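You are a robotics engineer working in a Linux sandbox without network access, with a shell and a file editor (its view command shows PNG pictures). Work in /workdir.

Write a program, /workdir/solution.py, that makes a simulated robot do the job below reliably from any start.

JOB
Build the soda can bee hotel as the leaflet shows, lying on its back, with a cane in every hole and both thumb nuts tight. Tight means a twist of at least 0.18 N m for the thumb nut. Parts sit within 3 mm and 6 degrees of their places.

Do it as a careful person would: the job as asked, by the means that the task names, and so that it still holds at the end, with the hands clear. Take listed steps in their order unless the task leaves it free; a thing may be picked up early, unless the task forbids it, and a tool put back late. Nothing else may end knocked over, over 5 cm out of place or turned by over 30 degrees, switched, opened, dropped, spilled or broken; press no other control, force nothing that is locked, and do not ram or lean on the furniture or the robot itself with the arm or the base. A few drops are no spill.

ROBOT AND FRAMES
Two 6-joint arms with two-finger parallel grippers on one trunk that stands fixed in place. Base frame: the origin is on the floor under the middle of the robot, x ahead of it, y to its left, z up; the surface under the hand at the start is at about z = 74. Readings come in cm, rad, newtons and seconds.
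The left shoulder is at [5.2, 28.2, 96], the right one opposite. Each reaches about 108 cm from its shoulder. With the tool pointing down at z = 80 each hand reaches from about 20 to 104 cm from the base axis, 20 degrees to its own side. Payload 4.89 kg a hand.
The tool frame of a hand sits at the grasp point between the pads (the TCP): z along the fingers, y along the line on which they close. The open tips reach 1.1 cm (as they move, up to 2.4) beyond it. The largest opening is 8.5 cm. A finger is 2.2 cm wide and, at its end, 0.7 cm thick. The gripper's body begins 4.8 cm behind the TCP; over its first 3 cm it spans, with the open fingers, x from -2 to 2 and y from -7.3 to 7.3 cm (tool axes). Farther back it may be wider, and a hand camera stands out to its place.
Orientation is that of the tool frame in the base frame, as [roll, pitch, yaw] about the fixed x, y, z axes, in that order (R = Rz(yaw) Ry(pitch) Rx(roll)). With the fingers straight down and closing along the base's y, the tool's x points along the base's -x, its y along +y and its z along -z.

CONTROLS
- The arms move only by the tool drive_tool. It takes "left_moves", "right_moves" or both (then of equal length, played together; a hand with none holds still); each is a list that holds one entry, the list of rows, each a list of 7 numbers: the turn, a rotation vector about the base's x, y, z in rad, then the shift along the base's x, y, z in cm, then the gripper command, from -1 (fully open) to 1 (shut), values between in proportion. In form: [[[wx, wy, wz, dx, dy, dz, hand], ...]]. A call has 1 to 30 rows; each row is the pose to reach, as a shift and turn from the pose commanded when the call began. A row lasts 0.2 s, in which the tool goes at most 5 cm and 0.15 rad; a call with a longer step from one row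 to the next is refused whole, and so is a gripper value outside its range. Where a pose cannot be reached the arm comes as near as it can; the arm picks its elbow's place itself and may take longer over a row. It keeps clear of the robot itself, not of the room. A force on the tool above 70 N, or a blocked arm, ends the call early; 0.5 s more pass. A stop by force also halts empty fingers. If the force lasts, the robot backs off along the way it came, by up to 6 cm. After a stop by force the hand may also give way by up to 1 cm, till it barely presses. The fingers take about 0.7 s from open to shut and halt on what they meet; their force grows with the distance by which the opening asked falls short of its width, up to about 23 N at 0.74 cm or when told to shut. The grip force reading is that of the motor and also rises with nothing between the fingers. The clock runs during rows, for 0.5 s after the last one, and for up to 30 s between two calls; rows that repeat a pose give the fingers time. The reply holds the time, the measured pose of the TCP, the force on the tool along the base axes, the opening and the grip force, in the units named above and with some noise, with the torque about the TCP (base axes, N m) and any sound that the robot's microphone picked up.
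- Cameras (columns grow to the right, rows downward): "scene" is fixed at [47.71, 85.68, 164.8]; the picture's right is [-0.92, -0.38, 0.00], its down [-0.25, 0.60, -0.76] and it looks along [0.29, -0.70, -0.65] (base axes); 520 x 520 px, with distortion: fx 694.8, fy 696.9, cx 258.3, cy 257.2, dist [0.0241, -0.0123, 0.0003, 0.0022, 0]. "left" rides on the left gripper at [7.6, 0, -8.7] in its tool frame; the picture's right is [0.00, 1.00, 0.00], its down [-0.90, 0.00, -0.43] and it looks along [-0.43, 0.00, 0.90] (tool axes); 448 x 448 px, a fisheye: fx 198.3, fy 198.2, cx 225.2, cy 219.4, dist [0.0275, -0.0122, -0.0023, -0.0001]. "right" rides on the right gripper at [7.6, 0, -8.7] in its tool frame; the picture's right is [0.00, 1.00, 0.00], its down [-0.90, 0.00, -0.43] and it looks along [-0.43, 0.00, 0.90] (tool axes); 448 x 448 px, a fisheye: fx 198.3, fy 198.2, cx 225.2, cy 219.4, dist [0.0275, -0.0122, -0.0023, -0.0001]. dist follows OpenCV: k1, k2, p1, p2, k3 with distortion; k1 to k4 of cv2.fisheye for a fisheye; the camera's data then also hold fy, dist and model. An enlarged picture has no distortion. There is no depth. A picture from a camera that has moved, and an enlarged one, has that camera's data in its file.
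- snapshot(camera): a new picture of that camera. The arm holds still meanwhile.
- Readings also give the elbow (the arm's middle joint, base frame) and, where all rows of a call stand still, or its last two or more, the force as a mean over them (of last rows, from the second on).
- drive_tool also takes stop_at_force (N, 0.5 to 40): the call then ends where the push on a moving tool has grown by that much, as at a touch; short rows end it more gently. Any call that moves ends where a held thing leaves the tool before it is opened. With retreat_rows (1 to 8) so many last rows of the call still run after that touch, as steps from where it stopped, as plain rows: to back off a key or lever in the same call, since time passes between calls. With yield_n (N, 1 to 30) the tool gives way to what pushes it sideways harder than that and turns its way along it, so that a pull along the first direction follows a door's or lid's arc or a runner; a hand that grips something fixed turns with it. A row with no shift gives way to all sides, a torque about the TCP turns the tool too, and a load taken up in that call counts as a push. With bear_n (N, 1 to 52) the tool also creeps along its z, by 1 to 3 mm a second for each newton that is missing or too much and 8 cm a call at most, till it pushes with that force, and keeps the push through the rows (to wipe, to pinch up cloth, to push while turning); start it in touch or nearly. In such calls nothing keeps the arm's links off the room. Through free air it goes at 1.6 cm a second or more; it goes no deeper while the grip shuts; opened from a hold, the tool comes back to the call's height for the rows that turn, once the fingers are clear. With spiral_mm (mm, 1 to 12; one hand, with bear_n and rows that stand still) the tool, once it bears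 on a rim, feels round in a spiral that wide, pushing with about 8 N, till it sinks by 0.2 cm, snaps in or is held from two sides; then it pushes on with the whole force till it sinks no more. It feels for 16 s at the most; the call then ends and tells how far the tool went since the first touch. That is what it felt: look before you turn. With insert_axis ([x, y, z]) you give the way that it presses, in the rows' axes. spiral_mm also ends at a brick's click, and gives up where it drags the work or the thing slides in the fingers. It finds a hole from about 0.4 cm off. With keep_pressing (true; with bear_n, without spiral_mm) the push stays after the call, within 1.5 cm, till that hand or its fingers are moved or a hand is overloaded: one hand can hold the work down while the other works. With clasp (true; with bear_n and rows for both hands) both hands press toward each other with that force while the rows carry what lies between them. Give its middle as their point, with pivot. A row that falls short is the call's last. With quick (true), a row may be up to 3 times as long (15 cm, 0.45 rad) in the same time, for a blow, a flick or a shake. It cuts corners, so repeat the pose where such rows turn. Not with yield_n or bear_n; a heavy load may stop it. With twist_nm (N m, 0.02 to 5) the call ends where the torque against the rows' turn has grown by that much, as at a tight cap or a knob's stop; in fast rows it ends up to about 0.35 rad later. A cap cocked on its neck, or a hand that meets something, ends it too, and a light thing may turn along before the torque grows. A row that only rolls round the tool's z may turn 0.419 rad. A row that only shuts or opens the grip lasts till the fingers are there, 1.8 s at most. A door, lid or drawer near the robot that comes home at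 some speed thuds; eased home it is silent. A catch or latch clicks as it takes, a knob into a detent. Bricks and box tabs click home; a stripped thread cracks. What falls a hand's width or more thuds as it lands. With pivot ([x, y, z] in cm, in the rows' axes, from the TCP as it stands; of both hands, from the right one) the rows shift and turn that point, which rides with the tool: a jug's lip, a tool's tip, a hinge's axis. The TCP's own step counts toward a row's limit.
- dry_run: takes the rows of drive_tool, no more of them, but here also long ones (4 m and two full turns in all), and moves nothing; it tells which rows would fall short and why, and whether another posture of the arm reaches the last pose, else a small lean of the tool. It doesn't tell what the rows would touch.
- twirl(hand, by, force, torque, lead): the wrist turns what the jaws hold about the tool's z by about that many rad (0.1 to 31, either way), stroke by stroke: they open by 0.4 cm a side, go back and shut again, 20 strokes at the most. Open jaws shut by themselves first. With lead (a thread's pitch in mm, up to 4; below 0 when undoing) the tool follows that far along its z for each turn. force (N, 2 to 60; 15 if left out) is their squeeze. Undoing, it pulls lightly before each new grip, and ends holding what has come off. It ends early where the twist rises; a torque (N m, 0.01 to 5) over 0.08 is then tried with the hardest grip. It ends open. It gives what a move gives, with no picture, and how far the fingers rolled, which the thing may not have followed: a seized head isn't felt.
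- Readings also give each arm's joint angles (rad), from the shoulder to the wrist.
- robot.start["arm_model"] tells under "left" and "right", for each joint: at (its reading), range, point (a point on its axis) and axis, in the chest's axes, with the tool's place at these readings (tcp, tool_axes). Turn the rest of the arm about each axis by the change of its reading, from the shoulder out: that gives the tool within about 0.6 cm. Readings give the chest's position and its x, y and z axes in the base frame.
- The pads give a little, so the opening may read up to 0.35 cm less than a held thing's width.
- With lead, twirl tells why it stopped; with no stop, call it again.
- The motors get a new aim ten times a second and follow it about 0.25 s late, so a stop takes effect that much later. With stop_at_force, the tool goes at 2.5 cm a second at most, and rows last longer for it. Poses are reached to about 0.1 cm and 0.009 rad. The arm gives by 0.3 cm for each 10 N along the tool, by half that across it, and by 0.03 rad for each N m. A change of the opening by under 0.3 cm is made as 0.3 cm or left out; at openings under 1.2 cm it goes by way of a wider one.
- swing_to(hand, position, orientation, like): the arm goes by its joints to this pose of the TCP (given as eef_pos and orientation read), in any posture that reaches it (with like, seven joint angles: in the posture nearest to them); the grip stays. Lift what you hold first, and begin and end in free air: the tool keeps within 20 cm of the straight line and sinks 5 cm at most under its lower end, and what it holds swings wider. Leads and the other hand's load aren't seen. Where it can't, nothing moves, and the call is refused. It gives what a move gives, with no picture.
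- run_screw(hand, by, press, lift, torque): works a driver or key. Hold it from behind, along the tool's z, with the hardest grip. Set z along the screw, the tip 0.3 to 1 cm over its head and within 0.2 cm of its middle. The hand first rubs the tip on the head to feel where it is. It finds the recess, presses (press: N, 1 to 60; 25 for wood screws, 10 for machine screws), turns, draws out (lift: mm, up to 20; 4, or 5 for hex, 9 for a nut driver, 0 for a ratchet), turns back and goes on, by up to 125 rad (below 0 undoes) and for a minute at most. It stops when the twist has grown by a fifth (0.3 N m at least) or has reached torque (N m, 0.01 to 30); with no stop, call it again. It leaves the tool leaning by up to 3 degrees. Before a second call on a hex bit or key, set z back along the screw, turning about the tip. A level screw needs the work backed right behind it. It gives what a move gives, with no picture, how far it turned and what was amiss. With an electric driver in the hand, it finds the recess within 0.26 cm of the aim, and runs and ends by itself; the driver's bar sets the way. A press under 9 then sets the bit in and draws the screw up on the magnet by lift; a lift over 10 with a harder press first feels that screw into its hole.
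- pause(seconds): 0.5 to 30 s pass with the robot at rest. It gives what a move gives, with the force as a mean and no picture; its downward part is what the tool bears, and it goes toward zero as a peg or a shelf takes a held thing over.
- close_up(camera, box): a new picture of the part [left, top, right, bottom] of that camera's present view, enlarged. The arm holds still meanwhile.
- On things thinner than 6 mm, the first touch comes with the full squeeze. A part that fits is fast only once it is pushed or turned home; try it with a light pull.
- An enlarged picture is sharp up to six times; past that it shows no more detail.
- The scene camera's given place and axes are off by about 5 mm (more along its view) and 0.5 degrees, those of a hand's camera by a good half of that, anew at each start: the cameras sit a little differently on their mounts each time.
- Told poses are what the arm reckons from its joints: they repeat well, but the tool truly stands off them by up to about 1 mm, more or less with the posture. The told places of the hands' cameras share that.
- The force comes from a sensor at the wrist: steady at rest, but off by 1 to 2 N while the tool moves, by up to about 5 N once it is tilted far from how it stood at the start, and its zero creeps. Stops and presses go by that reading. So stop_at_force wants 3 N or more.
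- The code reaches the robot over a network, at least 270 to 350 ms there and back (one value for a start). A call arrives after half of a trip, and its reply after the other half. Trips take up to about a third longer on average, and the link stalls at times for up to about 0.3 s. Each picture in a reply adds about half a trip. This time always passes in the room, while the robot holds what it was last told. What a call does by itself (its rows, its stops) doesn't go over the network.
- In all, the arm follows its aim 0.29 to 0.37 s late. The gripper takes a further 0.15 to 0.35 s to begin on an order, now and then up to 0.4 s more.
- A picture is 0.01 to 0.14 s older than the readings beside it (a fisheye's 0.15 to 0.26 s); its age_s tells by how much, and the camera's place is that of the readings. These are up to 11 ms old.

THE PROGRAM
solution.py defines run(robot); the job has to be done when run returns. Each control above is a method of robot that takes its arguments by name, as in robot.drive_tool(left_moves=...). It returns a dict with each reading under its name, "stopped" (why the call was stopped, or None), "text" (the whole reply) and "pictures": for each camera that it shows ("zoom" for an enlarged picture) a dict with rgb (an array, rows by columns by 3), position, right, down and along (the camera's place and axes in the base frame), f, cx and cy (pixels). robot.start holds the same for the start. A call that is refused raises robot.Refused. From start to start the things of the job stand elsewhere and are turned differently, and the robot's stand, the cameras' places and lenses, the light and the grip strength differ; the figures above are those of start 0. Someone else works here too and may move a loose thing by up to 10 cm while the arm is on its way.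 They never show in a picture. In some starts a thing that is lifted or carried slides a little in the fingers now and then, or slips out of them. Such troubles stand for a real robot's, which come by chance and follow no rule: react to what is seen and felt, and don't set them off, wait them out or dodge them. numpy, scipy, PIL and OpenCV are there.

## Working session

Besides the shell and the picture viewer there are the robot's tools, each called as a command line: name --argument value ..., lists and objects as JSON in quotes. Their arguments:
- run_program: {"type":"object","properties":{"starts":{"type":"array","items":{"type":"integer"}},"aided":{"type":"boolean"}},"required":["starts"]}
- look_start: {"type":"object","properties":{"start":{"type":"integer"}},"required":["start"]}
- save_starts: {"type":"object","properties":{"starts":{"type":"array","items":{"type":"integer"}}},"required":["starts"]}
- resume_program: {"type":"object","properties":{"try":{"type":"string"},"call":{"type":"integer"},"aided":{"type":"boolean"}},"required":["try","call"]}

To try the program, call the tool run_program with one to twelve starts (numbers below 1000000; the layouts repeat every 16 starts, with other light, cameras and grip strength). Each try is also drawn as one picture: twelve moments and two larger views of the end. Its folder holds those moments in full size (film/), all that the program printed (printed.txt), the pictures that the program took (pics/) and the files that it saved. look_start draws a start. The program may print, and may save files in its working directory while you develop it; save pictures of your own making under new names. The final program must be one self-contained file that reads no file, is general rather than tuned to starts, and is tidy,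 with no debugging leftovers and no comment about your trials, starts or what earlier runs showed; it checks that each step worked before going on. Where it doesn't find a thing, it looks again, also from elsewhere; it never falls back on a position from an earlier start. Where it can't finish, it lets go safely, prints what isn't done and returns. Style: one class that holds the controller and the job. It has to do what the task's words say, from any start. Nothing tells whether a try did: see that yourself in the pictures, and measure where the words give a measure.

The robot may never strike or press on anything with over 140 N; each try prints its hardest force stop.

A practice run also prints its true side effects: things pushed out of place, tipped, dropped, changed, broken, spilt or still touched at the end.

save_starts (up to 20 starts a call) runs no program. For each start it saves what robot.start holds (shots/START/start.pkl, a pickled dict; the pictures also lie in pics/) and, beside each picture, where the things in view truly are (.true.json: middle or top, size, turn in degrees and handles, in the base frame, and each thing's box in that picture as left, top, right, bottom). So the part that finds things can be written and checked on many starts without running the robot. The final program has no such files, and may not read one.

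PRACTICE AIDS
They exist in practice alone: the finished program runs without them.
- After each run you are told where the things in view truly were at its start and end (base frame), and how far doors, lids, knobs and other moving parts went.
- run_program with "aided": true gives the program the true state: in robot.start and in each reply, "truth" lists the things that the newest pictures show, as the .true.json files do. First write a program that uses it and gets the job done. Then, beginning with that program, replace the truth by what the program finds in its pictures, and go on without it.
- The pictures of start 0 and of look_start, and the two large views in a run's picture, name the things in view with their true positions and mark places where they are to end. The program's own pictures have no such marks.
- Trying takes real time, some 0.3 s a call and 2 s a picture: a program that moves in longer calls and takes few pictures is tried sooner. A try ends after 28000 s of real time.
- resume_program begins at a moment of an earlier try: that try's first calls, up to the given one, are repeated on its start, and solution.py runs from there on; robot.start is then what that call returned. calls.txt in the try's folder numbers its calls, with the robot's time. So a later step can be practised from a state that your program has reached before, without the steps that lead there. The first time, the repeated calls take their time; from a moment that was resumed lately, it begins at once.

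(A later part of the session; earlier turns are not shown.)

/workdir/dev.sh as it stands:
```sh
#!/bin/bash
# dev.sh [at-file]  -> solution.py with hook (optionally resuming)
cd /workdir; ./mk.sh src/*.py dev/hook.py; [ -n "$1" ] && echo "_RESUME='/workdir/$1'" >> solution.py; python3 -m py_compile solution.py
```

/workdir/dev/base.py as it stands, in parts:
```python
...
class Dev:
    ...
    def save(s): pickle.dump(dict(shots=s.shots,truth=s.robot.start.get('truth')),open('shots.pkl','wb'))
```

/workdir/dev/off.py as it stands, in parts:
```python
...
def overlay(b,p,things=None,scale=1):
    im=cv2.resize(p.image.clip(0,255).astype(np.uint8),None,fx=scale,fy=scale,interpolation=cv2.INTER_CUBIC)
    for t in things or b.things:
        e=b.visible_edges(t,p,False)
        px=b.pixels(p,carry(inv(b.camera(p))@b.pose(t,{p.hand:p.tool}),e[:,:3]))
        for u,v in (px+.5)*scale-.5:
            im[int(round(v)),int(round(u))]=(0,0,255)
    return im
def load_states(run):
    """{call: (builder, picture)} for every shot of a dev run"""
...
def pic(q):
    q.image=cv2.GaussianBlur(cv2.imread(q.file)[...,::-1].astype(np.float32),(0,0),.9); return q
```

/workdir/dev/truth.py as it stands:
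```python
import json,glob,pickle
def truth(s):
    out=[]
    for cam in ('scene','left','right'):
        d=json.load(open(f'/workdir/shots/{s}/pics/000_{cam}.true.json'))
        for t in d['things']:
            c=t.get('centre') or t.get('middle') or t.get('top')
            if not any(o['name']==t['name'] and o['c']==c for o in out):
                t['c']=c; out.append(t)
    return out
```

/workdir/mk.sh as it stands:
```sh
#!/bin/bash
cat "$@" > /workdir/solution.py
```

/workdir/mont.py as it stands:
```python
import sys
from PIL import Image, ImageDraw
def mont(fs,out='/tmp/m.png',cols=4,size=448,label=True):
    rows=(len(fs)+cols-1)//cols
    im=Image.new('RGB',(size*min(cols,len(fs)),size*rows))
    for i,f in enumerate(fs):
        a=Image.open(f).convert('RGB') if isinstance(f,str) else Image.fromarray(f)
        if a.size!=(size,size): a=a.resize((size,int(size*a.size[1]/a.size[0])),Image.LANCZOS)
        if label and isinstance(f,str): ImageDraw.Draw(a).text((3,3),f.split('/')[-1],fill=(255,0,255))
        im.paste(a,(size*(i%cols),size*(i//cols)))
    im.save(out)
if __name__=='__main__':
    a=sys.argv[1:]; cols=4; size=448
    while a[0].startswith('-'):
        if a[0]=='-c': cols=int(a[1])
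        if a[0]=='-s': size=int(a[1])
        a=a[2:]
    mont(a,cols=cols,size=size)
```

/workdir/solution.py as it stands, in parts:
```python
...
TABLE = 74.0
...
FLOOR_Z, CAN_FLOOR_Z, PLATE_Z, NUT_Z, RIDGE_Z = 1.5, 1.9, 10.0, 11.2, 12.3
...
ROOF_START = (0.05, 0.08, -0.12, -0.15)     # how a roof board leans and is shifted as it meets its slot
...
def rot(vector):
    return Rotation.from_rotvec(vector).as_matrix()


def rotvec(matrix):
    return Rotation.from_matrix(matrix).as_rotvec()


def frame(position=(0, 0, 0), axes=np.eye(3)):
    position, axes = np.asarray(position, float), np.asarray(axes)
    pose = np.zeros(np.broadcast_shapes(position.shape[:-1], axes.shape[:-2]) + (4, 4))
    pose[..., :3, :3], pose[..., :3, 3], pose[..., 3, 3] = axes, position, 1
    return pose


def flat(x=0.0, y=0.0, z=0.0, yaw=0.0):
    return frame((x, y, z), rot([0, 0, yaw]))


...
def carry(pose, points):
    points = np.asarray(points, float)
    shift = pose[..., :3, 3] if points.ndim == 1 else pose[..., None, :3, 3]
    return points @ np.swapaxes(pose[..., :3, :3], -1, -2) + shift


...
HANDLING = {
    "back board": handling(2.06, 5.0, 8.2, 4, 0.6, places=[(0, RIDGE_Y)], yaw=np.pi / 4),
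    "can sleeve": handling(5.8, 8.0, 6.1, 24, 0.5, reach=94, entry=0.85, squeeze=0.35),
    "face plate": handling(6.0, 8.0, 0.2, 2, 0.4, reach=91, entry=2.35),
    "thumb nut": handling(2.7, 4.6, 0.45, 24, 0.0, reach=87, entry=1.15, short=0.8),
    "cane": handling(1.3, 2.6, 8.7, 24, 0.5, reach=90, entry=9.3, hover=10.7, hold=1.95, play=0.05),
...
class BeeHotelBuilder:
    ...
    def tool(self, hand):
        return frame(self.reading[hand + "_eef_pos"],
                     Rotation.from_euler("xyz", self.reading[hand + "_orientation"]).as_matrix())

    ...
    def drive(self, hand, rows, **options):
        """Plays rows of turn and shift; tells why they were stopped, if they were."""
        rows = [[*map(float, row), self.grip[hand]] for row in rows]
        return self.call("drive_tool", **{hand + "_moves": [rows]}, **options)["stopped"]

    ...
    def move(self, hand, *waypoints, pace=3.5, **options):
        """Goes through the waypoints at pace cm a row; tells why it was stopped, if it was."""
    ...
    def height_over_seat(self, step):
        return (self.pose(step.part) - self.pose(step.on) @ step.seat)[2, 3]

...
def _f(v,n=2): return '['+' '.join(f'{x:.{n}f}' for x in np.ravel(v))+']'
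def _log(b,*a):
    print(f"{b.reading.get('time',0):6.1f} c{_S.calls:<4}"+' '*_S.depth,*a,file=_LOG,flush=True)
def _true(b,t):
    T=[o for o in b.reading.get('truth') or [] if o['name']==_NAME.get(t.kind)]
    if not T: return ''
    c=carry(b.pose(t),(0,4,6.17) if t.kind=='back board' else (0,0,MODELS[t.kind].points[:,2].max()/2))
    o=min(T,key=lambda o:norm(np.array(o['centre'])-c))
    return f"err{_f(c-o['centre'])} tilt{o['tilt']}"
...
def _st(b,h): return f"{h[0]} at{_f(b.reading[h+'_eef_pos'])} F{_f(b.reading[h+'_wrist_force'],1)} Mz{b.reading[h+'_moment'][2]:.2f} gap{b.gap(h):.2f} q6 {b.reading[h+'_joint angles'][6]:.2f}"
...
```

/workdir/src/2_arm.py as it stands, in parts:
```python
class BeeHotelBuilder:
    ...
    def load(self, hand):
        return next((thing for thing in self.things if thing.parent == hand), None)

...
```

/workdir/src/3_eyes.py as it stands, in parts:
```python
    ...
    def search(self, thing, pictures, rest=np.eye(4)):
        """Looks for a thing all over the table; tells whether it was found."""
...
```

```bash
cd /workdir && cat > dev/slides.py <<'E'
import sys,re,glob,numpy as np
for run in sorted(sum([glob.glob(f'/workdir/runs/{a}*') for a in sys.argv[1:]],[])):
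    L=open(run+'/log.txt').read().splitlines(); out=[]; prev=None; first=True
    for l in L:
        if '== ' in l: prev=None
        m=re.search(r'(c\d+)\s+fit ([a-z ]+?) held (\d\.\d\d) d\[(.*?)\] r\[(.*?)\] err\[(.*?)\] tilt(\d+)',l)
        if m:
            first=not first
            if first: continue
            e=np.array(m[6].split(),float)-np.array(m[4].split(),float)
            if prev is not None and abs(e[2]-prev[2])>.13: out.append(f"{m[1]}:{m[2].split()[-1]} {e[2]-prev[2]:+.2f}")
            prev=e
    print(run.split('/')[-1],*out)
E
python3 dev/slides.py 019 020; awk '/== roof/{f++} f==2' runs/020_start14/log.txt | cut -c1-150 | grep -v "^.*fit back" | head -70
```

```text
019_start0
019_start1
019_start10 c75:plate +0.44 c78:plate -0.48 c165:cane +0.24
019_start2
019_start3
019_start4
019_start5
019_start6 c50:sleeve -0.15 c53:sleeve +0.14
020_start11
020_start12 c76:plate +0.29 c416:board +0.30
020_start13 c104:nut -0.15 c401:board +0.21
020_start14
020_start15
020_start16
020_start17 c359:cane -0.14
020_start18 c77:plate +0.42 c80:plate -0.55
020_start19
020_start20
020_start7
020_start8
 807.2 c397  fit_part == roof board
 807.2 c397   plan roof board right cost 0.3 lean 6
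 807.2 c397   take 
 813.7 c400    fit roof rack  0.97 d[0.02 0.01 -0.04] r[0.0 0.0 0.0] err[0.07 0.07 -0.04] tilt0 p 398 399
 813.7 c400    fit roof board  0.96 d[0.01 -0.07 0.03] r[-0.5 -0.1 0.0] err[0.08 -0.07 -0.02] tilt0 p 398 399
 816.4 c403    fit roof rack  0.97 d[0.00 0.01 -0.02] r[-0.0 -0.0 0.0] err[0.07 0.08 -0.02] tilt0 p 401 402
 816.4 c403    fit roof board  0.93 d[0.00 -0.02 0.02] r[-0.2 -0.1 0.0] err[0.08 -0.09 0.02] tilt0 p 401 402
 820.7 c404    move r at[82.52 -17.29 85.47] F[-0.5 -0.7 0.6] Mz0.01 gap2.59 q6 -1.48 off[0.04 0.02 -0.06] 0.3deg 
 822.4 c405    jaws 0.0 r at[82.52 -17.30 85.47] F[-0.4 -1.0 0.2] Mz0.02 gap0.80 q6 -1.48 f30.8
 824.6 c407   fit roof board held 0.86 d[-0.09 0.04 -0.03] r[0.3 0.3 0.1] err[-0.08 0.04 0.05] tilt0 p 406
 824.6 c407   fit roof board held 0.91 d[-0.09 0.06 -0.11] r[0.2 0.3 0.1] err[-0.08 0.07 -0.03] tilt0 p 406
 824.6 c407   set_in 
 828.9 c410    fit roof board held 0.90 d[-0.02 0.03 -0.00] r[0.6 -0.7 -0.1] err[-0.01 0.04 -0.01] tilt6 p 408 409
 828.9 c410    fit roof board held 0.95 d[-0.01 0.07 -0.12] r[0.5 -0.6 -0.0] err[0.01 0.07 -0.12] tilt6 p 408 409
 831.6 c413    fit roof board held 0.92 d[-0.04 0.05 -0.04] r[0.7 -0.5 -0.0] err[0.04 -0.04 -0.01] tilt5 p 411 412
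 831.6 c413    fit roof board held 0.92 d[-0.02 0.08 -0.11] r[0.4 -0.3 0.0] err[0.07 -0.00 -0.09] tilt5 p 411 412
 838.2 c414    move r at[78.25 -5.13 88.55] F[0.0 -0.8 -0.6] Mz0.02 gap0.80 q6 -0.59 off[-0.00 0.01 0.02] 0.0deg 
 838.2 c416    fit roof board held 0.92 d[-0.03 0.04 0.00] r[0.6 -0.6 0.1] err[0.03 0.04 0.03] tilt5 p 414 415
 838.2 c416    fit roof board held 0.93 d[-0.02 0.07 -0.12] r[0.5 -0.5 0.2] err[0.04 0.08 -0.10] tilt5 p 414 415
 841.4 c419    fit roof board held 0.94 d[-0.04 0.04 -0.02] r[0.6 -0.6 0.1] err[-0.02 -0.07 0.00] tilt5 p 417 418
 841.4 c419    fit roof board held 0.95 d[-0.03 0.06 -0.11] r[0.5 -0.5 0.2] err[-0.00 -0.04 -0.10] tilt5 p 417 418
 848.6 c422    move r at[78.69 -4.70 88.01] F[-0.8 -0.9 1.6] Mz0.00 gap0.80 q6 -0.60 off[-0.01 -0.00 0.20] 0.1deg stopped in row 7 (right hand): the f
 855.5 c423    ease_roof r at[78.43 -4.04 87.79] F[-1.0 -1.2 3.6] Mz0.00 gap0.80 q6 -0.57 height 1.35 None
 855.5 c424    fit roof board held 0.92 d[-0.04 0.06 0.02] r[1.2 -0.8 0.1] err[-0.04 -0.03 0.06] tilt1 p 423
 855.5 c424    fit roof board held 0.92 d[-0.14 -0.06 0.04] r[0.3 -0.0 0.1] err[-0.15 -0.15 0.08] tilt1 p 423
 857.9 c425    move r at[78.36 -3.94 88.18] F[-0.6 -1.0 -0.9] Mz0.00 gap0.80 q6 -0.56 off[-0.07 0.10 -0.22] 0.5deg 
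 857.9 c427    fit roof board held 0.88 d[-0.01 0.07 0.00] r[0.9 -0.8 0.2] err[-0.02 0.04 0.03] tilt1 p 425 426
 857.9 c427    fit roof board held 0.93 d[-0.01 0.09 -0.12] r[1.0 -0.8 0.2] err[-0.01 0.06 -0.09] tilt1 p 425 426
 861.3 c430    fit roof board held 0.94 d[-0.02 0.07 0.01] r[1.1 -0.9 0.1] err[0.05 0.02 0.03] tilt5 p 428 429
 861.3 c430    fit roof board held 0.81 d[-0.19 -0.12 0.10] r[-0.0 0.3 0.2] err[-0.12 -0.17 0.12] tilt5 p 428 429
 868.8 c433    move r at[78.70 -4.62 87.92] F[0.0 -1.8 2.5] Mz0.04 gap0.80 q6 -0.59 off[0.01 -0.03 0.12] 0.1deg 
 875.8 c434    ease_roof r at[78.37 -3.88 87.79] F[-1.3 -1.5 3.8] Mz0.02 gap0.80 q6 -0.56 height 1.38 None
 875.8 c435    fit roof board held 0.93 d[-0.02 0.07 -0.00] r[1.3 -1.1 0.2] err[0.02 -0.04 0.04] tilt1 p 434
 875.8 c435    fit roof board held 0.89 d[-0.16 -0.08 0.08] r[0.4 -0.1 0.2] err[-0.13 -0.20 0.12] tilt1 p 434
 878.1 c436    move r at[78.39 -3.85 88.17] F[-0.5 -0.5 -1.1] Mz0.00 gap0.80 q6 -0.56 off[0.02 0.03 -0.25] 0.3deg 
 878.1 c438    fit roof board held 0.91 d[-0.01 0.08 0.01] r[1.4 -1.1 0.2] err[0.03 -0.03 0.04] tilt0 p 436 437
 878.1 c438    fit roof board held 0.93 d[0.01 0.10 -0.11] r[1.3 -1.0 0.2] err[0.05 -0.00 -0.09] tilt0 p 436 437
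 881.5 c441    fit roof board held 0.96 d[0.00 0.10 -0.08] r[1.2 -1.0 0.1] err[-0.03 -0.01 -0.08] tilt5 p 439 440
 881.5 c441    fit roof board held 0.94 d[-0.00 0.08 0.00] r[1.3 -1.1 0.1] err[-0.04 -0.03 0.01] tilt5 p 439 440
 890.7 c445    move r at[78.73 -4.63 87.99] F[0.5 -0.1 2.6] Mz0.01 gap0.80 q6 -0.59 off[0.02 0.02 0.09] 0.0deg 
 897.7 c446    ease_roof r at[78.38 -3.99 87.73] F[-0.8 -1.1 3.8] Mz0.03 gap0.80 q6 -0.56 height 1.21 None
 897.7 c447    fit roof board held 0.97 d[-0.01 0.09 -0.00] r[1.8 -1.3 0.2] err[-0.08 -0.03 -0.02] tilt1 p 446
 897.7 c447    fit roof board held 0.94 d[-0.09 -0.00 0.09] r[1.3 -0.9 0.2] err[-0.15 -0.13 0.07] tilt1 p 446
 900.0 c448    move r at[78.40 -4.01 88.15] F[0.1 0.0 -1.1] Mz0.01 gap0.80 q6 -0.56 off[0.02 -0.02 -0.28] 0.5deg 
 900.0 c450    fit roof board held 0.93 d[0.01 0.11 0.03] r[2.0 -1.5 0.2] err[0.04 0.03 0.03] tilt1 p 448 449
 900.0 c450    fit roof board held 0.87 d[-0.13 -0.02 0.08] r[1.0 -0.5 0.2] err[-0.10 -0.11 0.08] tilt1 p 448 449
 903.5 c453    fit roof board held 0.97 d[0.03 0.13 -0.08] r[1.8 -1.5 0.0] err[0.05 -0.04 -0.13] tilt5 p 451 452
 903.5 c453    fit roof board held 0.97 d[0.03 0.14 -0.09] r[1.8 -1.5 0.1] err[0.05 -0.03 -0.14] tilt5 p 451 452
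 909.0 c455    move r at[78.73 -4.56 87.99] F[0.1 -0.6 2.4] Mz0.02 gap0.80 q6 -0.59 off[0.01 0.05 0.10] 0.1deg 
 916.0 c456    ease_roof r at[78.40 -3.90 86.46] F[-1.8 -2.2 3.7] Mz0.03 gap0.80 q6 -0.55 height -0.05 None
 916.0 c457    fit roof board held 0.95 d[0.01 0.13 0.04] r[1.9 -1.3 0.2] err[-0.01 -0.04 0.05] tilt0 p 456
 916.0 c457    fit roof board held 0.93 d[-0.03 0.08 -0.02] r[1.3 -0.9 0.2] err[-0.05 -0.09 -0.00] tilt0 p 456
 918.5 c458   jaws 1.8 r at[78.40 -3.90 86.45] F[-1.0 -1.0 -0.2] Mz0.02 gap1.78 q6 -0.55 f0.1
 920.7 c459   move r at[78.36 -3.91 90.25] F[-0.7 0.3 -0.9] Mz0.00 gap1.78 q6 -0.55 off[-0.04 -0.01 -0.20] 0.1deg 
 920.7 c461   fit roof board  0.99 d[-0.03 -0.05 -0.01] r[-0.3 0.3 0.1] err[0.02 -0.04 -0.03] tilt0 p 459 460
 920.7 c461   misfit roof board 0.12
```

```bash
cd /workdir && cat > dev/exp_roof.py <<'E'

# experiment: several ways of easing the roof in
_V=SimpleNamespace(n=0)
def _lean(side,along,across,to_eave,outward,yaw=0):
    corner=np.array([5.0*side,0.4,0])
    return frame(corner+(to_eave*side,outward,0),rot([0,0,yaw])@rot([-across,along*side,0]))@frame(-corner)
_STARTS={'B':(.05,.08,-.15,-.15),'C':(.08,.08,-.15,-.15),'D':(.08,.08,-.15,-.15),'E':(.08,.12,-.2,-.2)}
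def _ease(b,hand,step):
    v=_V.v; s0=np.r_[ROOF_START,0]; al=s0[0]
    seat=flat(z=1.3)@b.board.local@step.seat; grip=inv(seat@_lean(step.side,*s0))@b.tool(hand); last=s0; out=[]
    w=0 if v=='C' else .015
    plans=[([(al,s0[1],s0[2],.12,0)]*1,9,0,4.5),([(al,0,.25,.04,0)],24,w,6),([(0,0,.08,.02,0)],6,0,6)]
    for (end,),n,wig,force in plans:
        base=seat@_lean(step.side,*last)@grip; rows=[]; end=np.array(end)
        for k in range(1,n+4):
            st=last+(end-last)*min(1,k/(n*(.5 if n>20 else 1))); st[4]=wig*np.sin(2*np.pi*min(k,n)/8)
            pose=seat@_lean(step.side,*st)@grip
            rows.append(np.r_[rotvec(pose[:3,:3]@base[:3,:3].T),(pose-base)[:3,3]])
        b.drive(hand,rows,bear_n=force,insert_axis=[0,0,-1]); last=end
        corner=carry(b.pose(step.part),(5*step.side*np.sign(step.turn[0,0]),0,0))
        out.append(corner[2]-TABLE-FLOOR_Z)
    _log(b,'EXP',v,_f(out),_st(b,hand),_true(b,step.part))
_B.ease_roof=_ease
def _set(b,hand,step,_set=_B.set_in):
    global ROOF_START
    way=HANDLING['roof board']; _V.n+=1
    for k in range(9):
        _V.v='BCDE'[(k+_V.n+int(b.robot.start['left_eef_pos'][0]*100))%4]; ROOF_START=_STARTS[_V.v]
        way.short=.7
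        try: _set(b,hand,step)
        except RuntimeError: pass
        if k<8: b.move(hand,flat(z=2.2-b.height_over_seat(step))@b.tool(hand),pace=.5)
_B.set_in=_set
_FATAL=[]
_SKIP={None:['thumb nut','cane','face plate','can sleeve']}
E
./dev.sh && cat dev/exp_roof.py >> solution.py && python3 -m py_compile solution.py && grep -n "step.turn = " solution.py
```

```text
1043:        way, roof, step.turn = HANDLING[step.kind], step.kind == "roof board", self.best_turn(hand, step)
```

run_program --starts '[14,21,22,23,24,25,26,27]' --aided true

```text
start 14: the program ran to its end; ended at 1213 s after 627 calls; force stops 0; side effects: none; picture: runs/021_start14/film.png
truly, at the start (base frame, cm): back board middle [81.0, 1.9, 80.2], turned -93.0 degrees; lined can sleeve middle [65.3, 2.8, 78.2], turned 114.0 degrees; drilled face plate middle [73.3, -19.6, 74.6], turned -83.0 degrees; roof board middle [82.4, -17.1, 79.9], turned -88.0 degrees; roof board middle [87.4, -17.0, 79.9], turned -88.0 degrees; bamboo cane middle [75.1, 28.2, 79.7], turned -114.0 degrees; bamboo cane middle [73.6, 25.0, 79.7], turned -114.0 degrees; bamboo cane middle [72.2, 21.8, 79.7], turned -114.0 degrees; bamboo cane middle [70.8, 18.6, 79.7], turned -114.0 degrees; bamboo cane middle [78.0, 24.9, 79.7], turned -114.0 degrees; bamboo cane middle [76.6, 21.7, 79.7], turned -114.0 degrees; bamboo cane middle [75.2, 18.5, 79.7], turned -114.0 degrees; thumb nut middle [65.2, -12.2, 74.7], turned -169.0 degrees; thumb nut middle [67.1, -5.1, 74.7], turned 53.0 degrees; cane holder middle [74.8, 22.6, 75.5], turned -114.0 degrees; address label middle [69.5, -41.5, 81.5], turned -90.0 degrees
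truly, at the end (base frame, cm): back board middle [81.2, -4.1, 80.2], turned -103.0 degrees; lined can sleeve middle [65.3, 2.8, 78.2], turned 114.0 degrees; drilled face plate middle [73.3, -19.6, 74.6], turned -83.0 degrees; roof board middle [83.2, -9.1, 80.9], turned -148.0 degrees; roof board middle [85.3, -0.6, 80.9], turned 122.0 degrees; bamboo cane middle [75.1, 28.2, 79.7], turned -114.0 degrees; bamboo cane middle [73.6, 25.0, 79.7], turned -114.0 degrees; bamboo cane middle [72.2, 21.8, 79.7], turned -114.0 degrees; bamboo cane middle [70.8, 18.6, 79.7], turned -114.0 degrees; bamboo cane middle [78.0, 24.9, 79.7], turned -114.0 degrees; bamboo cane middle [76.6, 21.7, 79.7], turned -114.0 degrees; bamboo cane middle [75.2, 18.5, 79.7], turned -114.0 degrees; thumb nut middle [65.2, -12.2, 74.7], turned -169.0 degrees; thumb nut middle [67.1, -5.1, 74.7], turned 53.0 degrees; address label middle [69.5, -41.5, 81.5], turned -90.0 degrees; label feeder middle [72.1, -41.5, 77.7], turned -90.0 degrees
done 2 cpu 67

start 21: the program ran to its end; ended at 810 s after 417 calls; force stops 0; side effects: none; picture: runs/021_start21/film.png
truly, at the start (base frame, cm): back board middle [84.6, -3.9, 80.2], turned -96.0 degrees; lined can sleeve middle [70.7, 12.3, 78.2], turned -60.0 degrees; drilled face plate middle [68.7, -27.3, 74.6], turned -24.0 degrees; roof board middle [82.1, -25.4, 79.9], turned -77.0 degrees; roof board middle [86.9, -24.2, 79.9], turned -77.0 degrees; bamboo cane middle [83.6, 23.0, 79.7], turned -79.0 degrees; bamboo cane middle [84.3, 19.6, 79.7], turned -79.0 degrees; bamboo cane middle [85.0, 16.1, 79.7], turned -79.0 degrees; bamboo cane middle [85.7, 12.7, 79.7], turned -79.0 degrees; bamboo cane middle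 [87.9, 22.1, 79.7], turned -79.0 degrees; bamboo cane middle [88.6, 18.6, 79.7], turned -79.0 degrees; bamboo cane middle [89.3, 15.2, 79.7], turned -79.0 degrees; thumb nut middle [64.2, -11.9, 74.7], turned 145.0 degrees; thumb nut middle [63.3, -4.2, 74.7], turned -25.0 degrees; cane holder middle [86.6, 18.2, 75.5], turned -79.0 degrees; address label middle [69.5, -46.5, 81.5], turned -90.0 degrees
truly, at the end (base frame, cm): back board middle [77.7, -6.6, 80.2], turned -88.0 degrees; lined can sleeve middle [70.7, 12.3, 78.2], turned -60.0 degrees; drilled face plate middle [68.7, -27.3, 74.6], turned -24.0 degrees; roof board middle [80.9, -10.9, 80.9], turned 47.0 degrees; roof board middle [80.6, -2.1, 80.9], turned -43.0 degrees; bamboo cane middle [83.6, 23.0, 79.7], turned -79.0 degrees; bamboo cane middle [84.3, 19.6, 79.7], turned -79.0 degrees; bamboo cane middle [85.0, 16.1, 79.7], turned -79.0 degrees; bamboo cane middle [85.7, 12.7, 79.7], turned -79.0 degrees; bamboo cane middle [87.9, 22.1, 79.7], turned -79.0 degrees; bamboo cane middle [88.6, 18.6, 79.7], turned -79.0 degrees; bamboo cane middle [89.3, 15.2, 79.7], turned -79.0 degrees; thumb nut middle [64.2, -11.9, 74.7], turned 145.0 degrees; thumb nut middle [63.3, -4.2, 74.7], turned -25.0 degrees; address label middle [69.5, -46.5, 81.5], turned -90.0 degrees; label feeder middle [72.1, -46.5, 77.7], turned -90.0 degrees
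done 2 cpu 48

start 22: the program ran to its end; ended at 860 s after 438 calls; force stops 0; side effects: none; picture: runs/021_start22/film.png
truly, at the start (base frame, cm): back board middle [84.5, -0.1, 80.2], turned -93.0 degrees; lined can sleeve middle [72.2, 19.0, 78.2], turned 143.0 degrees; drilled face plate middle [76.7, -18.1, 74.6], turned -99.0 degrees; roof board middle [88.1, -23.4, 79.9], turned -81.0 degrees; roof board middle [93.1, -22.7, 79.9], turned -81.0 degrees; bamboo cane middle [83.2, 27.0, 79.7], turned -97.0 degrees; bamboo cane middle [82.8, 23.5, 79.7], turned -97.0 degrees; bamboo cane middle [82.3, 20.1, 79.7], turned -97.0 degrees; bamboo cane middle [81.9, 16.6, 79.7], turned -97.0 degrees; bamboo cane middle [87.0, 24.8, 79.7], turned -97.0 degrees; bamboo cane middle [86.5, 21.3, 79.7], turned -97.0 degrees; bamboo cane middle [86.1, 17.8, 79.7], turned -97.0 degrees; thumb nut middle [74.0, -29.1, 74.7], turned -57.0 degrees; thumb nut middle [68.2, -6.6, 74.7], turned 11.0 degrees; address label middle [74.5, -41.5, 81.5], turned -90.0 degrees; label feeder middle [77.1, -41.5, 77.7], turned -90.0 degrees
truly, at the end (base frame, cm): back board middle [78.0, 0.9, 80.2], turned -76.0 degrees; lined can sleeve middle [72.2, 19.0, 78.2], turned 143.0 degrees; drilled face plate middle [76.7, -18.1, 74.6], turned -99.0 degrees; roof board middle [82.0, -2.7, 80.9], turned 59.0 degrees; roof board middle [80.0, 5.9, 80.9], turned 149.0 degrees; bamboo cane middle [83.2, 27.0, 79.7], turned -97.0 degrees; bamboo cane middle [82.8, 23.5, 79.7], turned -97.0 degrees; bamboo cane middle [82.3, 20.1, 79.7], turned -97.0 degrees; bamboo cane middle [81.9, 16.6, 79.7], turned -97.0 degrees; bamboo cane middle [87.0, 24.8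, 79.7], turned -97.0 degrees; bamboo cane middle [86.5, 21.3, 79.7], turned -97.0 degrees; bamboo cane middle [86.1, 17.8, 79.7], turned -97.0 degrees; thumb nut middle [74.0, -29.1, 74.7], turned -57.0 degrees; thumb nut middle [68.2, -6.6, 74.7], turned 11.0 degrees; address label middle [74.5, -41.5, 81.5], turned -90.0 degrees; label feeder middle [77.1, -41.5, 77.7], turned -90.0 degrees
done 2 cpu 51

start 23: the program ran to its end; ended at 872 s after 437 calls; force stops 0; side effects: none; picture: runs/021_start23/film.png
truly, at the start (base frame, cm): back board middle [84.1, 1.3, 80.2], turned -93.0 degrees; lined can sleeve middle [67.0, 10.2, 78.2], turned -103.0 degrees; drilled face plate middle [73.4, -16.7, 74.6], turned -85.0 degrees; roof board middle [83.2, -20.4, 79.9], turned -70.0 degrees; roof board middle [87.9, -18.6, 79.9], turned -70.0 degrees; bamboo cane middle [75.0, 26.6, 79.7], turned -69.0 degrees; bamboo cane middle [76.2, 23.3, 79.7], turned -69.0 degrees; bamboo cane middle [77.5, 20.0, 79.7], turned -69.0 degrees; bamboo cane middle [78.7, 16.8, 79.7], turned -69.0 degrees; bamboo cane middle [79.3, 26.4, 79.7], turned -69.0 degrees; bamboo cane middle [80.6, 23.1, 79.7], turned -69.0 degrees; bamboo cane middle [81.9, 19.8, 79.7], turned -69.0 degrees; thumb nut middle [64.9, -26.5, 74.7], turned -98.0 degrees; thumb nut middle [67.2, 0.0, 74.7], turned -158.0 degrees; address label middle [69.5, -41.5, 81.5], turned -90.0 degrees; cane holder middle [78.7, 22.4, 75.5], turned -69.0 degrees
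truly, at the end (base frame, cm): back board middle [80.3, -0.7, 80.2], turned -58.0 degrees; lined can sleeve middle [67.0, 10.2, 78.2], turned -103.0 degrees; drilled face plate middle [73.4, -16.7, 74.6], turned -85.0 degrees; roof board middle [85.2, -2.8, 80.9], turned 77.0 degrees; roof board middle [80.6, 4.7, 80.9], turned -13.0 degrees; bamboo cane middle [75.0, 26.6, 79.7], turned -69.0 degrees; bamboo cane middle [76.2, 23.3, 79.7], turned -69.0 degrees; bamboo cane middle [77.5, 20.0, 79.7], turned -69.0 degrees; bamboo cane middle [78.7, 16.8, 79.7], turned -69.0 degrees; bamboo cane middle [79.3, 26.4, 79.7], turned -69.0 degrees; bamboo cane middle [80.6, 23.1, 79.7], turned -69.0 degrees; bamboo cane middle [81.9, 19.8, 79.7], turned -69.0 degrees; thumb nut middle [64.9, -26.5, 74.7], turned -98.0 degrees; thumb nut middle [67.2, 0.0, 74.7], turned -158.0 degrees; address label middle [69.5, -41.5, 81.5], turned -90.0 degrees; label feeder middle [72.1, -41.5, 77.7], turned -90.0 degrees
done 2 cpu 55

start 24: the program ran to its end; ended at 891 s after 436 calls; force stops 0; side effects: none; picture: runs/021_start24/film.png
truly, at the start (base frame, cm): back board middle [85.4, -2.8, 80.2], turned -89.0 degrees; lined can sleeve middle [71.2, -7.1, 78.2], turned -94.0 degrees; drilled face plate middle [71.5, -20.9, 74.6], turned 38.0 degrees; roof board middle [84.5, -25.6, 79.9], turned -107.0 degrees; roof board middle [89.3, -27.0, 79.9], turned -107.0 degrees; bamboo cane middle [85.2, 20.6, 79.7], turned -88.0 degrees; bamboo cane middle [85.3, 17.1, 79.7], turned -88.0 degrees; bamboo cane middle [85.4, 13.6, 79.7], turned -88.0 degrees; bamboo cane middle [85.6, 10.1, 79.7], turned -88.0 degrees; bamboo cane middle [89.2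, 19.0, 79.7], turned -88.0 degrees; bamboo cane middle [89.4, 15.5, 79.7], turned -88.0 degrees; bamboo cane middle [89.5, 12.0, 79.7], turned -88.0 degrees; thumb nut middle [61.7, -15.2, 74.7], turned -90.0 degrees; thumb nut middle [79.6, -36.6, 74.7], turned 163.0 degrees; address label middle [69.5, -46.5, 81.5], turned -90.0 degrees; cane holder middle [87.4, 15.4, 75.5], turned -88.0 degrees
truly, at the end (base frame, cm): back board middle [83.8, -6.9, 80.2], turned -92.0 degrees; lined can sleeve middle [71.2, -7.1, 78.2], turned -94.0 degrees; drilled face plate middle [71.5, -20.9, 74.6], turned 38.0 degrees; roof board middle [86.7, -11.4, 80.9], turned -137.0 degrees; roof board middle [87.1, -2.6, 80.9], turned 133.0 degrees; bamboo cane middle [85.2, 20.6, 79.7], turned -88.0 degrees; bamboo cane middle [85.3, 17.1, 79.7], turned -88.0 degrees; bamboo cane middle [85.4, 13.6, 79.7], turned -88.0 degrees; bamboo cane middle [85.6, 10.1, 79.7], turned -88.0 degrees; bamboo cane middle [89.2, 19.0, 79.7], turned -88.0 degrees; bamboo cane middle [89.4, 15.5, 79.7], turned -88.0 degrees; bamboo cane middle [89.5, 12.0, 79.7], turned -88.0 degrees; thumb nut middle [61.7, -15.2, 74.7], turned -90.0 degrees; thumb nut middle [79.6, -36.6, 74.7], turned 163.0 degrees; address label middle [69.5, -46.5, 81.5], turned -90.0 degrees; label feeder middle [72.1, -46.5, 77.7], turned -90.0 degrees
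done 2 cpu 54

start 25: the program ran to its end; ended at 1204 s after 617 calls; force stops 0; side effects: none; picture: runs/021_start25/film.png
truly, at the start (base frame, cm): back board middle [73.3, -2.0, 80.2], turned 26.0 degrees; lined can sleeve middle [63.0, -16.6, 78.2], turned -26.0 degrees; drilled face plate middle [88.4, -27.8, 74.6], turned 120.0 degrees; roof board middle [92.6, -18.8, 79.9], turned -32.0 degrees; roof board middle [95.3, -14.5, 79.9], turned -32.0 degrees; bamboo cane middle [58.0, 19.4, 79.7], turned -43.0 degrees; bamboo cane middle [60.6, 17.0, 79.7], turned -43.0 degrees; bamboo cane middle [63.2, 14.6, 79.7], turned -43.0 degrees; bamboo cane middle [65.7, 12.2, 79.7], turned -43.0 degrees; bamboo cane middle [62.0, 21.1, 79.7], turned -43.0 degrees; bamboo cane middle [64.6, 18.7, 79.7], turned -43.0 degrees; bamboo cane middle [67.2, 16.4, 79.7], turned -43.0 degrees; thumb nut middle [75.5, -21.3, 74.7], turned -124.0 degrees; thumb nut middle [80.8, -33.0, 74.7], turned 141.0 degrees; cane holder middle [63.3, 17.3, 75.5], turned -43.0 degrees
truly, at the end (base frame, cm): back board middle [76.3, -2.8, 80.2], turned 26.0 degrees; lined can sleeve middle [63.0, -16.6, 78.2], turned -26.0 degrees; drilled face plate middle [88.4, -27.8, 74.6], turned 120.0 degrees; roof board middle [78.8, 1.9, 80.9], turned -18.0 degrees; roof board middle [70.9, -2.0, 80.9], turned 71.0 degrees; bamboo cane middle [58.0, 19.4, 79.7], turned -43.0 degrees; bamboo cane middle [60.6, 17.0, 79.7], turned -43.0 degrees; bamboo cane middle [63.2, 14.6, 79.7], turned -43.0 degrees; bamboo cane middle [65.7, 12.2, 79.7], turned -43.0 degrees; bamboo cane middle [62.0, 21.1, 79.7], turned -43.0 degrees; bamboo cane middle [64.6, 18.7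, 79.7], turned -43.0 degrees; bamboo cane middle [67.2, 16.4, 79.7], turned -43.0 degrees; thumb nut middle [75.5, -21.3, 74.7], turned -124.0 degrees; thumb nut middle [80.8, -33.0, 74.7], turned 141.0 degrees; cane holder middle [63.3, 17.3, 75.5], turned -43.0 degrees
TROUBLE 413 the back board is not where it was
TROUBLE 417 the roof board is not in its seat
done 2 cpu 66

start 26: the program ran to its end; ended at 811 s after 423 calls; force stops 0; side effects: none; picture: runs/021_start26/film.png
truly, at the start (base frame, cm): back board middle [76.3, -3.5, 80.2], turned -177.0 degrees; lined can sleeve middle [65.6, 17.9, 78.2], turned -111.0 degrees; drilled face plate middle [69.7, -22.7, 74.6], turned -162.0 degrees; roof board middle [86.3, -25.7, 79.9], turned -80.0 degrees; roof board middle [91.2, -24.8, 79.9], turned -80.0 degrees; bamboo cane middle [73.2, 21.2, 79.7], turned -65.0 degrees; bamboo cane middle [74.7, 18.0, 79.7], turned -65.0 degrees; bamboo cane middle [76.2, 14.8, 79.7], turned -65.0 degrees; bamboo cane middle [77.6, 11.7, 79.7], turned -65.0 degrees; bamboo cane middle [77.6, 21.3, 79.7], turned -65.0 degrees; bamboo cane middle [79.1, 18.1, 79.7], turned -65.0 degrees; bamboo cane middle [80.5, 14.9, 79.7], turned -65.0 degrees; thumb nut middle [62.8, -9.1, 74.7], turned 116.0 degrees; thumb nut middle [69.5, -33.8, 74.7], turned -11.0 degrees; cane holder middle [77.2, 17.3, 75.5], turned -65.0 degrees; address label middle [69.5, -46.5, 81.5], turned -90.0 degrees
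truly, at the end (base frame, cm): back board middle [77.1, -1.7, 80.2], turned -178.0 degrees; lined can sleeve middle [65.6, 17.9, 78.2], turned -111.0 degrees; drilled face plate middle [69.7, -22.7, 74.6], turned -162.0 degrees; roof board middle [72.9, -5.0, 80.9], turned -43.0 degrees; roof board middle [81.6, -4.7, 80.9], turned 47.0 degrees; bamboo cane middle [73.2, 21.2, 79.7], turned -65.0 degrees; bamboo cane middle [74.7, 18.0, 79.7], turned -65.0 degrees; bamboo cane middle [76.2, 14.8, 79.7], turned -65.0 degrees; bamboo cane middle [77.6, 11.7, 79.7], turned -65.0 degrees; bamboo cane middle [77.6, 21.3, 79.7], turned -65.0 degrees; bamboo cane middle [79.1, 18.1, 79.7], turned -65.0 degrees; bamboo cane middle [80.5, 14.9, 79.7], turned -65.0 degrees; thumb nut middle [62.8, -9.1, 74.7], turned 116.0 degrees; thumb nut middle [69.5, -33.8, 74.7], turned -11.0 degrees; address label middle [69.5, -46.5, 81.5], turned -90.0 degrees; label feeder middle [72.1, -46.5, 77.7], turned -90.0 degrees
done 2 cpu 48

start 27: the program ran to its end; ended at 1135 s after 577 calls; force stops 0; side effects: none; picture: runs/021_start27/film.png
truly, at the start (base frame, cm): back board middle [84.6, 8.8, 80.2], turned -87.0 degrees; lined can sleeve middle [67.4, 10.6, 78.2], turned 41.0 degrees; drilled face plate middle [73.8, -14.7, 74.6], turned 23.0 degrees; roof board middle [86.2, -13.4, 79.9], turned -82.0 degrees; roof board middle [91.2, -12.7, 79.9], turned -82.0 degrees; bamboo cane middle [83.4, 33.7, 79.7], turned -86.0 degrees; bamboo cane middle [83.6, 30.2, 79.7], turned -86.0 degrees; bamboo cane middle [83.9, 26.7, 79.7], turned -86.0 degrees; bamboo cane middle [84.2, 23.2, 79.7], turned -86.0 degrees; bamboo cane middle [87.5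, 32.2, 79.7], turned -86.0 degrees; bamboo cane middle [87.8, 28.8, 79.7], turned -86.0 degrees; bamboo cane middle [88.0, 25.3, 79.7], turned -86.0 degrees; thumb nut middle [68.0, -26.3, 74.7], turned -98.0 degrees; thumb nut middle [66.0, -1.2, 74.7], turned -94.0 degrees; address label middle [69.5, -36.5, 81.5], turned -90.0 degrees; label feeder middle [72.1, -36.5, 77.7], turned -90.0 degrees
truly, at the end (base frame, cm): back board middle [80.0, -3.0, 80.2], turned -115.0 degrees; lined can sleeve middle [67.4, 10.6, 78.2], turned 41.0 degrees; drilled face plate middle [73.8, -14.8, 74.6], turned 22.0 degrees; roof board middle [81.0, -8.3, 80.9], turned -160.0 degrees; roof board middle [84.7, -0.3, 80.9], turned -70.0 degrees; bamboo cane middle [83.4, 33.7, 79.7], turned -86.0 degrees; bamboo cane middle [83.6, 30.2, 79.7], turned -86.0 degrees; bamboo cane middle [83.9, 26.7, 79.7], turned -86.0 degrees; bamboo cane middle [84.2, 23.2, 79.7], turned -86.0 degrees; bamboo cane middle [87.5, 32.2, 79.7], turned -86.0 degrees; bamboo cane middle [87.8, 28.8, 79.7], turned -86.0 degrees; bamboo cane middle [88.0, 25.3, 79.7], turned -86.0 degrees; thumb nut middle [68.0, -26.3, 74.7], turned -98.0 degrees; thumb nut middle [66.0, -1.2, 74.7], turned -94.0 degrees; address label middle [69.5, -36.5, 81.5], turned -90.0 degrees; label feeder middle [72.1, -36.5, 77.7], turned -90.0 degrees
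done 2 cpu 60
```

```bash
cd /workdir; cat > dev/expsum.py <<'E'
import re,glob,collections,sys,numpy as np
tot=collections.defaultdict(list)
for run in sorted(glob.glob(f'/workdir/runs/{sys.argv[1]}*')):
    out=[]
    for l in open(run+'/log.txt'):
        if '== roof' in l: out.append('|')
        m=re.search(r'EXP (\w) \[(.*?)\].*at\[(.*?)\].*err\[(.*?)\]',l)
        if m:
            h=np.array(m[2].split(),float); ok=h[-1]<.7
            tot[m[1]].append(h); out.append(m[1]+('' if ok else '('+' '.join(f'{x:.1f}' for x in h)+')'))
    print(run[-7:],*out)
for v,h in sorted(tot.items()):
    h=np.array(h); print(v,len(h),'ok',(h[:,-1]<.7).mean().round(2),'median',np.median(h,0),'in after 2',(h[:,1]<.6).mean().round(2))
E
python3 dev/expsum.py 021; grep -n -B8 -A22 TROUBLE runs/021_start25/log.txt | cut -c1-150 | head -60
```

```text
start14 | D E(0.8 0.3 1.1) E B(0.8 0.3 0.9) B C(1.4 1.5 1.5) C(1.4 1.5 1.5) C(1.6 1.6 1.0) C(0.9 0.5 1.4) C(0.8 0.4 1.3) C D E B(0.8 0.5 1.1) B C(1.5 1.5 1.5) C D | E(0.8 0.2 1.1) E B C D(0.5 0.2 1.0) D(0.5 0.2 1.1) D E(0.8 0.2 1.1) E(0.5 0.2 1.1) E B C D E(0.7 0.3 1.2) E
start21 | C D E B C D E B C | D E B C D E B C D
start22 | C D E B C D E B C | D E B C(0.6 0.1 1.1) C D E B C D
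start23 | C D E B C D E B C | D E B C D(0.6 0.3 1.1) D E B C D
start24 | D E B C D E B C D | E B C D E B C D E
start25 | B C D E B C D E B | C D E B C D E B C | D E B C D E B C D
start26 | C D E B C D E B C | D E B C D E B C D
start27 | D(0.7 0.4 0.9) D(1.3 1.3 1.2) D E B C(0.5 0.1 0.9) C(1.3 1.3 1.3) C(1.3 1.3 1.3) C D E B C D(0.6 0.2 1.0) D | E(0.6 0.2 0.9) E B C D E B(0.8 0.5 1.0) B(0.8 0.5 1.0) B(0.9 0.6 1.1) B C D E
B 40 ok 0.88 median [ 0.84  -0.055 -0.025] in after 2 1.0
C 49 ok 0.8 median [ 0.59 -0.03 -0.03] in after 2 0.88
D 48 ok 0.88 median [ 0.565 -0.025  0.01 ] in after 2 0.98
E 43 ok 0.86 median [ 0.67 -0.04 -0.02] in after 2 1.0
386- 808.8 c407    fit roof board held 0.76 d[-0.48 0.26 0.62] r[4.6 10.0 0.1] err[-0.56 0.25 1.03] tilt1 p 406
387- 811.3 c408    move r at[74.92 2.78 87.72] F[0.9 0.4 -1.0] Mz-0.04 gap0.82 q6 0.78 off[-0.02 0.00 -0.30] 0.8deg 
388- 811.3 c410    fit roof board held 0.76 d[0.01 0.00 0.01] r[0.1 0.3 0.0] err[-0.53 0.27 1.01] tilt1 p 408 409
389- 811.3 c410    fit roof board held 0.71 d[-0.32 0.11 0.48] r[1.3 3.8 0.1] err[-0.86 0.38 1.48] tilt1 p 408 409
390- 811.3 c410    fit back board  0.89 d[-0.15 0.08 -0.01] r[-0.0 0.0 0.7] err[-0.05 -0.06 -0.04] tilt0 p 408 409
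391- 815.2 c413    fit roof board held 0.68 d[-0.11 0.03 -0.01] r[0.5 1.7 -0.1] err[-0.47 0.33 0.95] tilt8 p 411 412
392- 815.2 c413    fit roof board held 0.74 d[-0.42 0.15 0.21] r[1.6 4.9 -0.4] err[-0.78 0.46 1.17] tilt8 p 411 412
393- 815.2 c413    fit back board  0.46 d[0.62 -0.45 0.00] r[-0.0 -0.0 0.9] err[-0.23 0.10 -0.53] tilt5 p 411 412
394: 815.2 c413    !! TROUBLE set_in the back board is not where it was
395- 818.1 c414   jaws 1.8 r at[74.89 3.62 88.01] F[0.6 -0.3 -0.7] Mz-0.02 gap1.80 q6 0.79 f0.0
396- 820.2 c417   fit back board  0.32 d[0.04 -0.17 -0.01] r[-0.0 0.0 0.3] err[-1.11 0.48 -0.04] tilt0 p 415 416
397: 820.2 c417   !! TROUBLE fit_part the roof board is not in its seat
398- 820.2 c417  recover 
399- 820.2 c417   survey 
400- 841.0 c430   fit back board  0.74 d[1.04 -0.53 -0.05] r[-0.0 -0.0 0.8] err[-0.11 0.11 -0.08] tilt0 p 418 419 421
401- 841.0 c430   fit roof rack  0.99 d[-0.17 0.09 0.04] r[-0.0 -0.0 -0.3]  p 418 419 421
402- 841.0 c430   fit cane holder  0.65 d[-0.05 0.03 -0.03] r[0.0 0.0 -0.3] err[-0.00 0.05 -0.07] tilt0 p 418 419 421
403- 841.0 c430   fit face plate  0.95 d[-0.00 -0.00 -0.02] r[0.0 0.0 -0.0] err[-0.15 0.09 -0.01] tilt0 p 418 419 421
404- 841.0 c430   fit can sleeve  0.71 d[0.01 -0.00 -0.04] r[0.0 -0.0 0.0] err[0.03 -0.10 -0.07] tilt0 p 418 419 421
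405- 841.0 c430   fit thumb nut  0.91 d[0.01 -0.00 -0.03] r[0.0 0.0 -0.0] err[-0.04 0.01 -0.15] tilt0 p 418 419 421
406- 841.0 c430   fit thumb nut  0.80 d[0.01 -0.01 -0.02] r[0.0 -0.0 -0.0] err[-0.07 0.12 -0.05] tilt0 p 418 419 421
407- 841.0 c430   locate 
408- 841.0 c430  fit_part == roof board
409- 841.0 c430   plan roof board left cost -0.0 lean 6
410- 841.0 c430   take 
411- 845.7 c433    fit back board  0.88 d[0.19 -0.02 -0.02] r[-0.0 -0.0 0.1] err[0.09 0.09 -0.05] tilt0 p 431 432
412- 845.7 c433    fit roof board  1.00 d[-0.02 -0.01 0.03] r[0.2 0.4 -0.1] err[-0.05 0.04 0.00] tilt0 p 431 432
413- 848.4 c436    fit back board  0.89 d[0.01 0.01 -0.02] r[0.0 -0.0 -0.0] err[0.10 0.10 -0.05] tilt0 p 434 435
414- 848.4 c436    fit roof board  0.99 d[-0.03 0.01 0.02] r[0.1 0.1 0.0] err[-0.06 0.07 0.02] tilt0 p 434 435
415- 852.9 c437    move l at[76.30 2.18 86.51] F[0.1 -0.2 -0.3] Mz0.02 gap2.65 q6 0.04 off[-0.01 -0.01 -0.02] 0.1deg 
416- 854.6 c438    jaws 0.0 l at[76.30 2.19 86.52] F[0.3 -0.3 -0.3] Mz0.04 gap0.82 q6 0.04 f37.1
417- 856.8 c440   fit roof board held 0.84 d[-0.03 -0.05 0.00] r[-0.0 -0.0 -0.3] err[0.00 0.03 0.08] tilt0 p 439
418- 856.8 c440   fit roof board held 0.84 d[-0.04 -0.04 0.03] r[0.2 0.4 -0.3] err[-0.01 0.04 0.11] tilt0 p 439
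419- 856.8 c440   set_in 
```

```bash
cd /workdir && cat dev/off.py
```

```text
"""offline helpers: load src and a saved survey"""
import glob,pickle,sys,time
sys.path.insert(0,'/workdir'); sys.path.insert(0,'/workdir/dev')
exec(''.join(open(f).read() for f in sorted(glob.glob('/workdir/src/*.py'))))
from truth import truth
import mont
def load_survey(path):
    d=pickle.load(open(path,'rb'))
    b=BeeHotelBuilder.__new__(BeeHotelBuilder); b.__dict__.update(d['state'])
    for p in d['pics']: p.image=p.image.astype(np.float32)/4
    return b,d['pics']
def overlay(b,p,things=None,scale=1):
    im=cv2.resize(p.image.clip(0,255).astype(np.uint8),None,fx=scale,fy=scale,interpolation=cv2.INTER_CUBIC)
    for t in things or b.things:
        e=b.visible_edges(t,p,False)
        px=b.pixels(p,carry(inv(b.camera(p))@b.pose(t,{p.hand:p.tool}),e[:,:3]))
        for u,v in (px+.5)*scale-.5:
            im[int(round(v)),int(round(u))]=(0,0,255)
    return im
def load_states(run):
    """{call: (builder, picture)} for every shot of a dev run"""
    from PIL import Image
    import os
    out={}; f=open(run+'/states.pkl','rb'); base=pickle.load(open(run+'/'+sorted(x for x in os.listdir(run) if x.startswith('at'))[0],'rb'))['state']
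    files=sorted(glob.glob(run+'/pics/*_zoom.png'),key=lambda p:int(p.split('/')[-1].split('_')[0])); k=0
    for fn in files:
        try: n,q,things,fix,reading=pickle.load(f)
        except EOFError: break
        b=BeeHotelBuilder.__new__(BeeHotelBuilder); b.__dict__.update(base); b.things,b.camera_fix,b.reading=things,fix,reading; b.board=things[0]
        q.file=fn; out[n]=(b,q)
    return out
def pic(q):
    q.image=cv2.GaussianBlur(cv2.imread(q.file)[...,::-1].astype(np.float32),(0,0),.9); return q
```

```bash
cd /workdir && cat > dev/t7.py <<'E'
exec(open('/workdir/dev/off.py').read())
ims=[]
for run,n in (('020_start12',415),('020_start13',391),('020_start14',415),('020_start14',423)):
    S=load_states('/workdir/runs/'+run); b,q=S[n]; pic(q)
    part=b.load(q.hand); ims.append(overlay(b,q,[part],1))
    print(q.image.shape,q.f,np.round(part.local[:3,3],2))
from PIL import Image
Image.fromarray(np.hstack([cv2.resize(i,(500,500)) for i in ims[:2]]+[cv2.resize(i,(500,500)) for i in ims[3:]])).save('/tmp/m.png')
E
timeout 200 python3 dev/t7.py
```

```text
(448, 448, 3) 417.0 [ 1.12  0.03 10.94]
(448, 448, 3) 454.8 [ 0.65 -0.03 10.99]
(448, 448, 3) 435.7 [ 0.78  0.06 10.95]
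(448, 448, 3) 435.7 [ 0.79  0.05 10.93]
```

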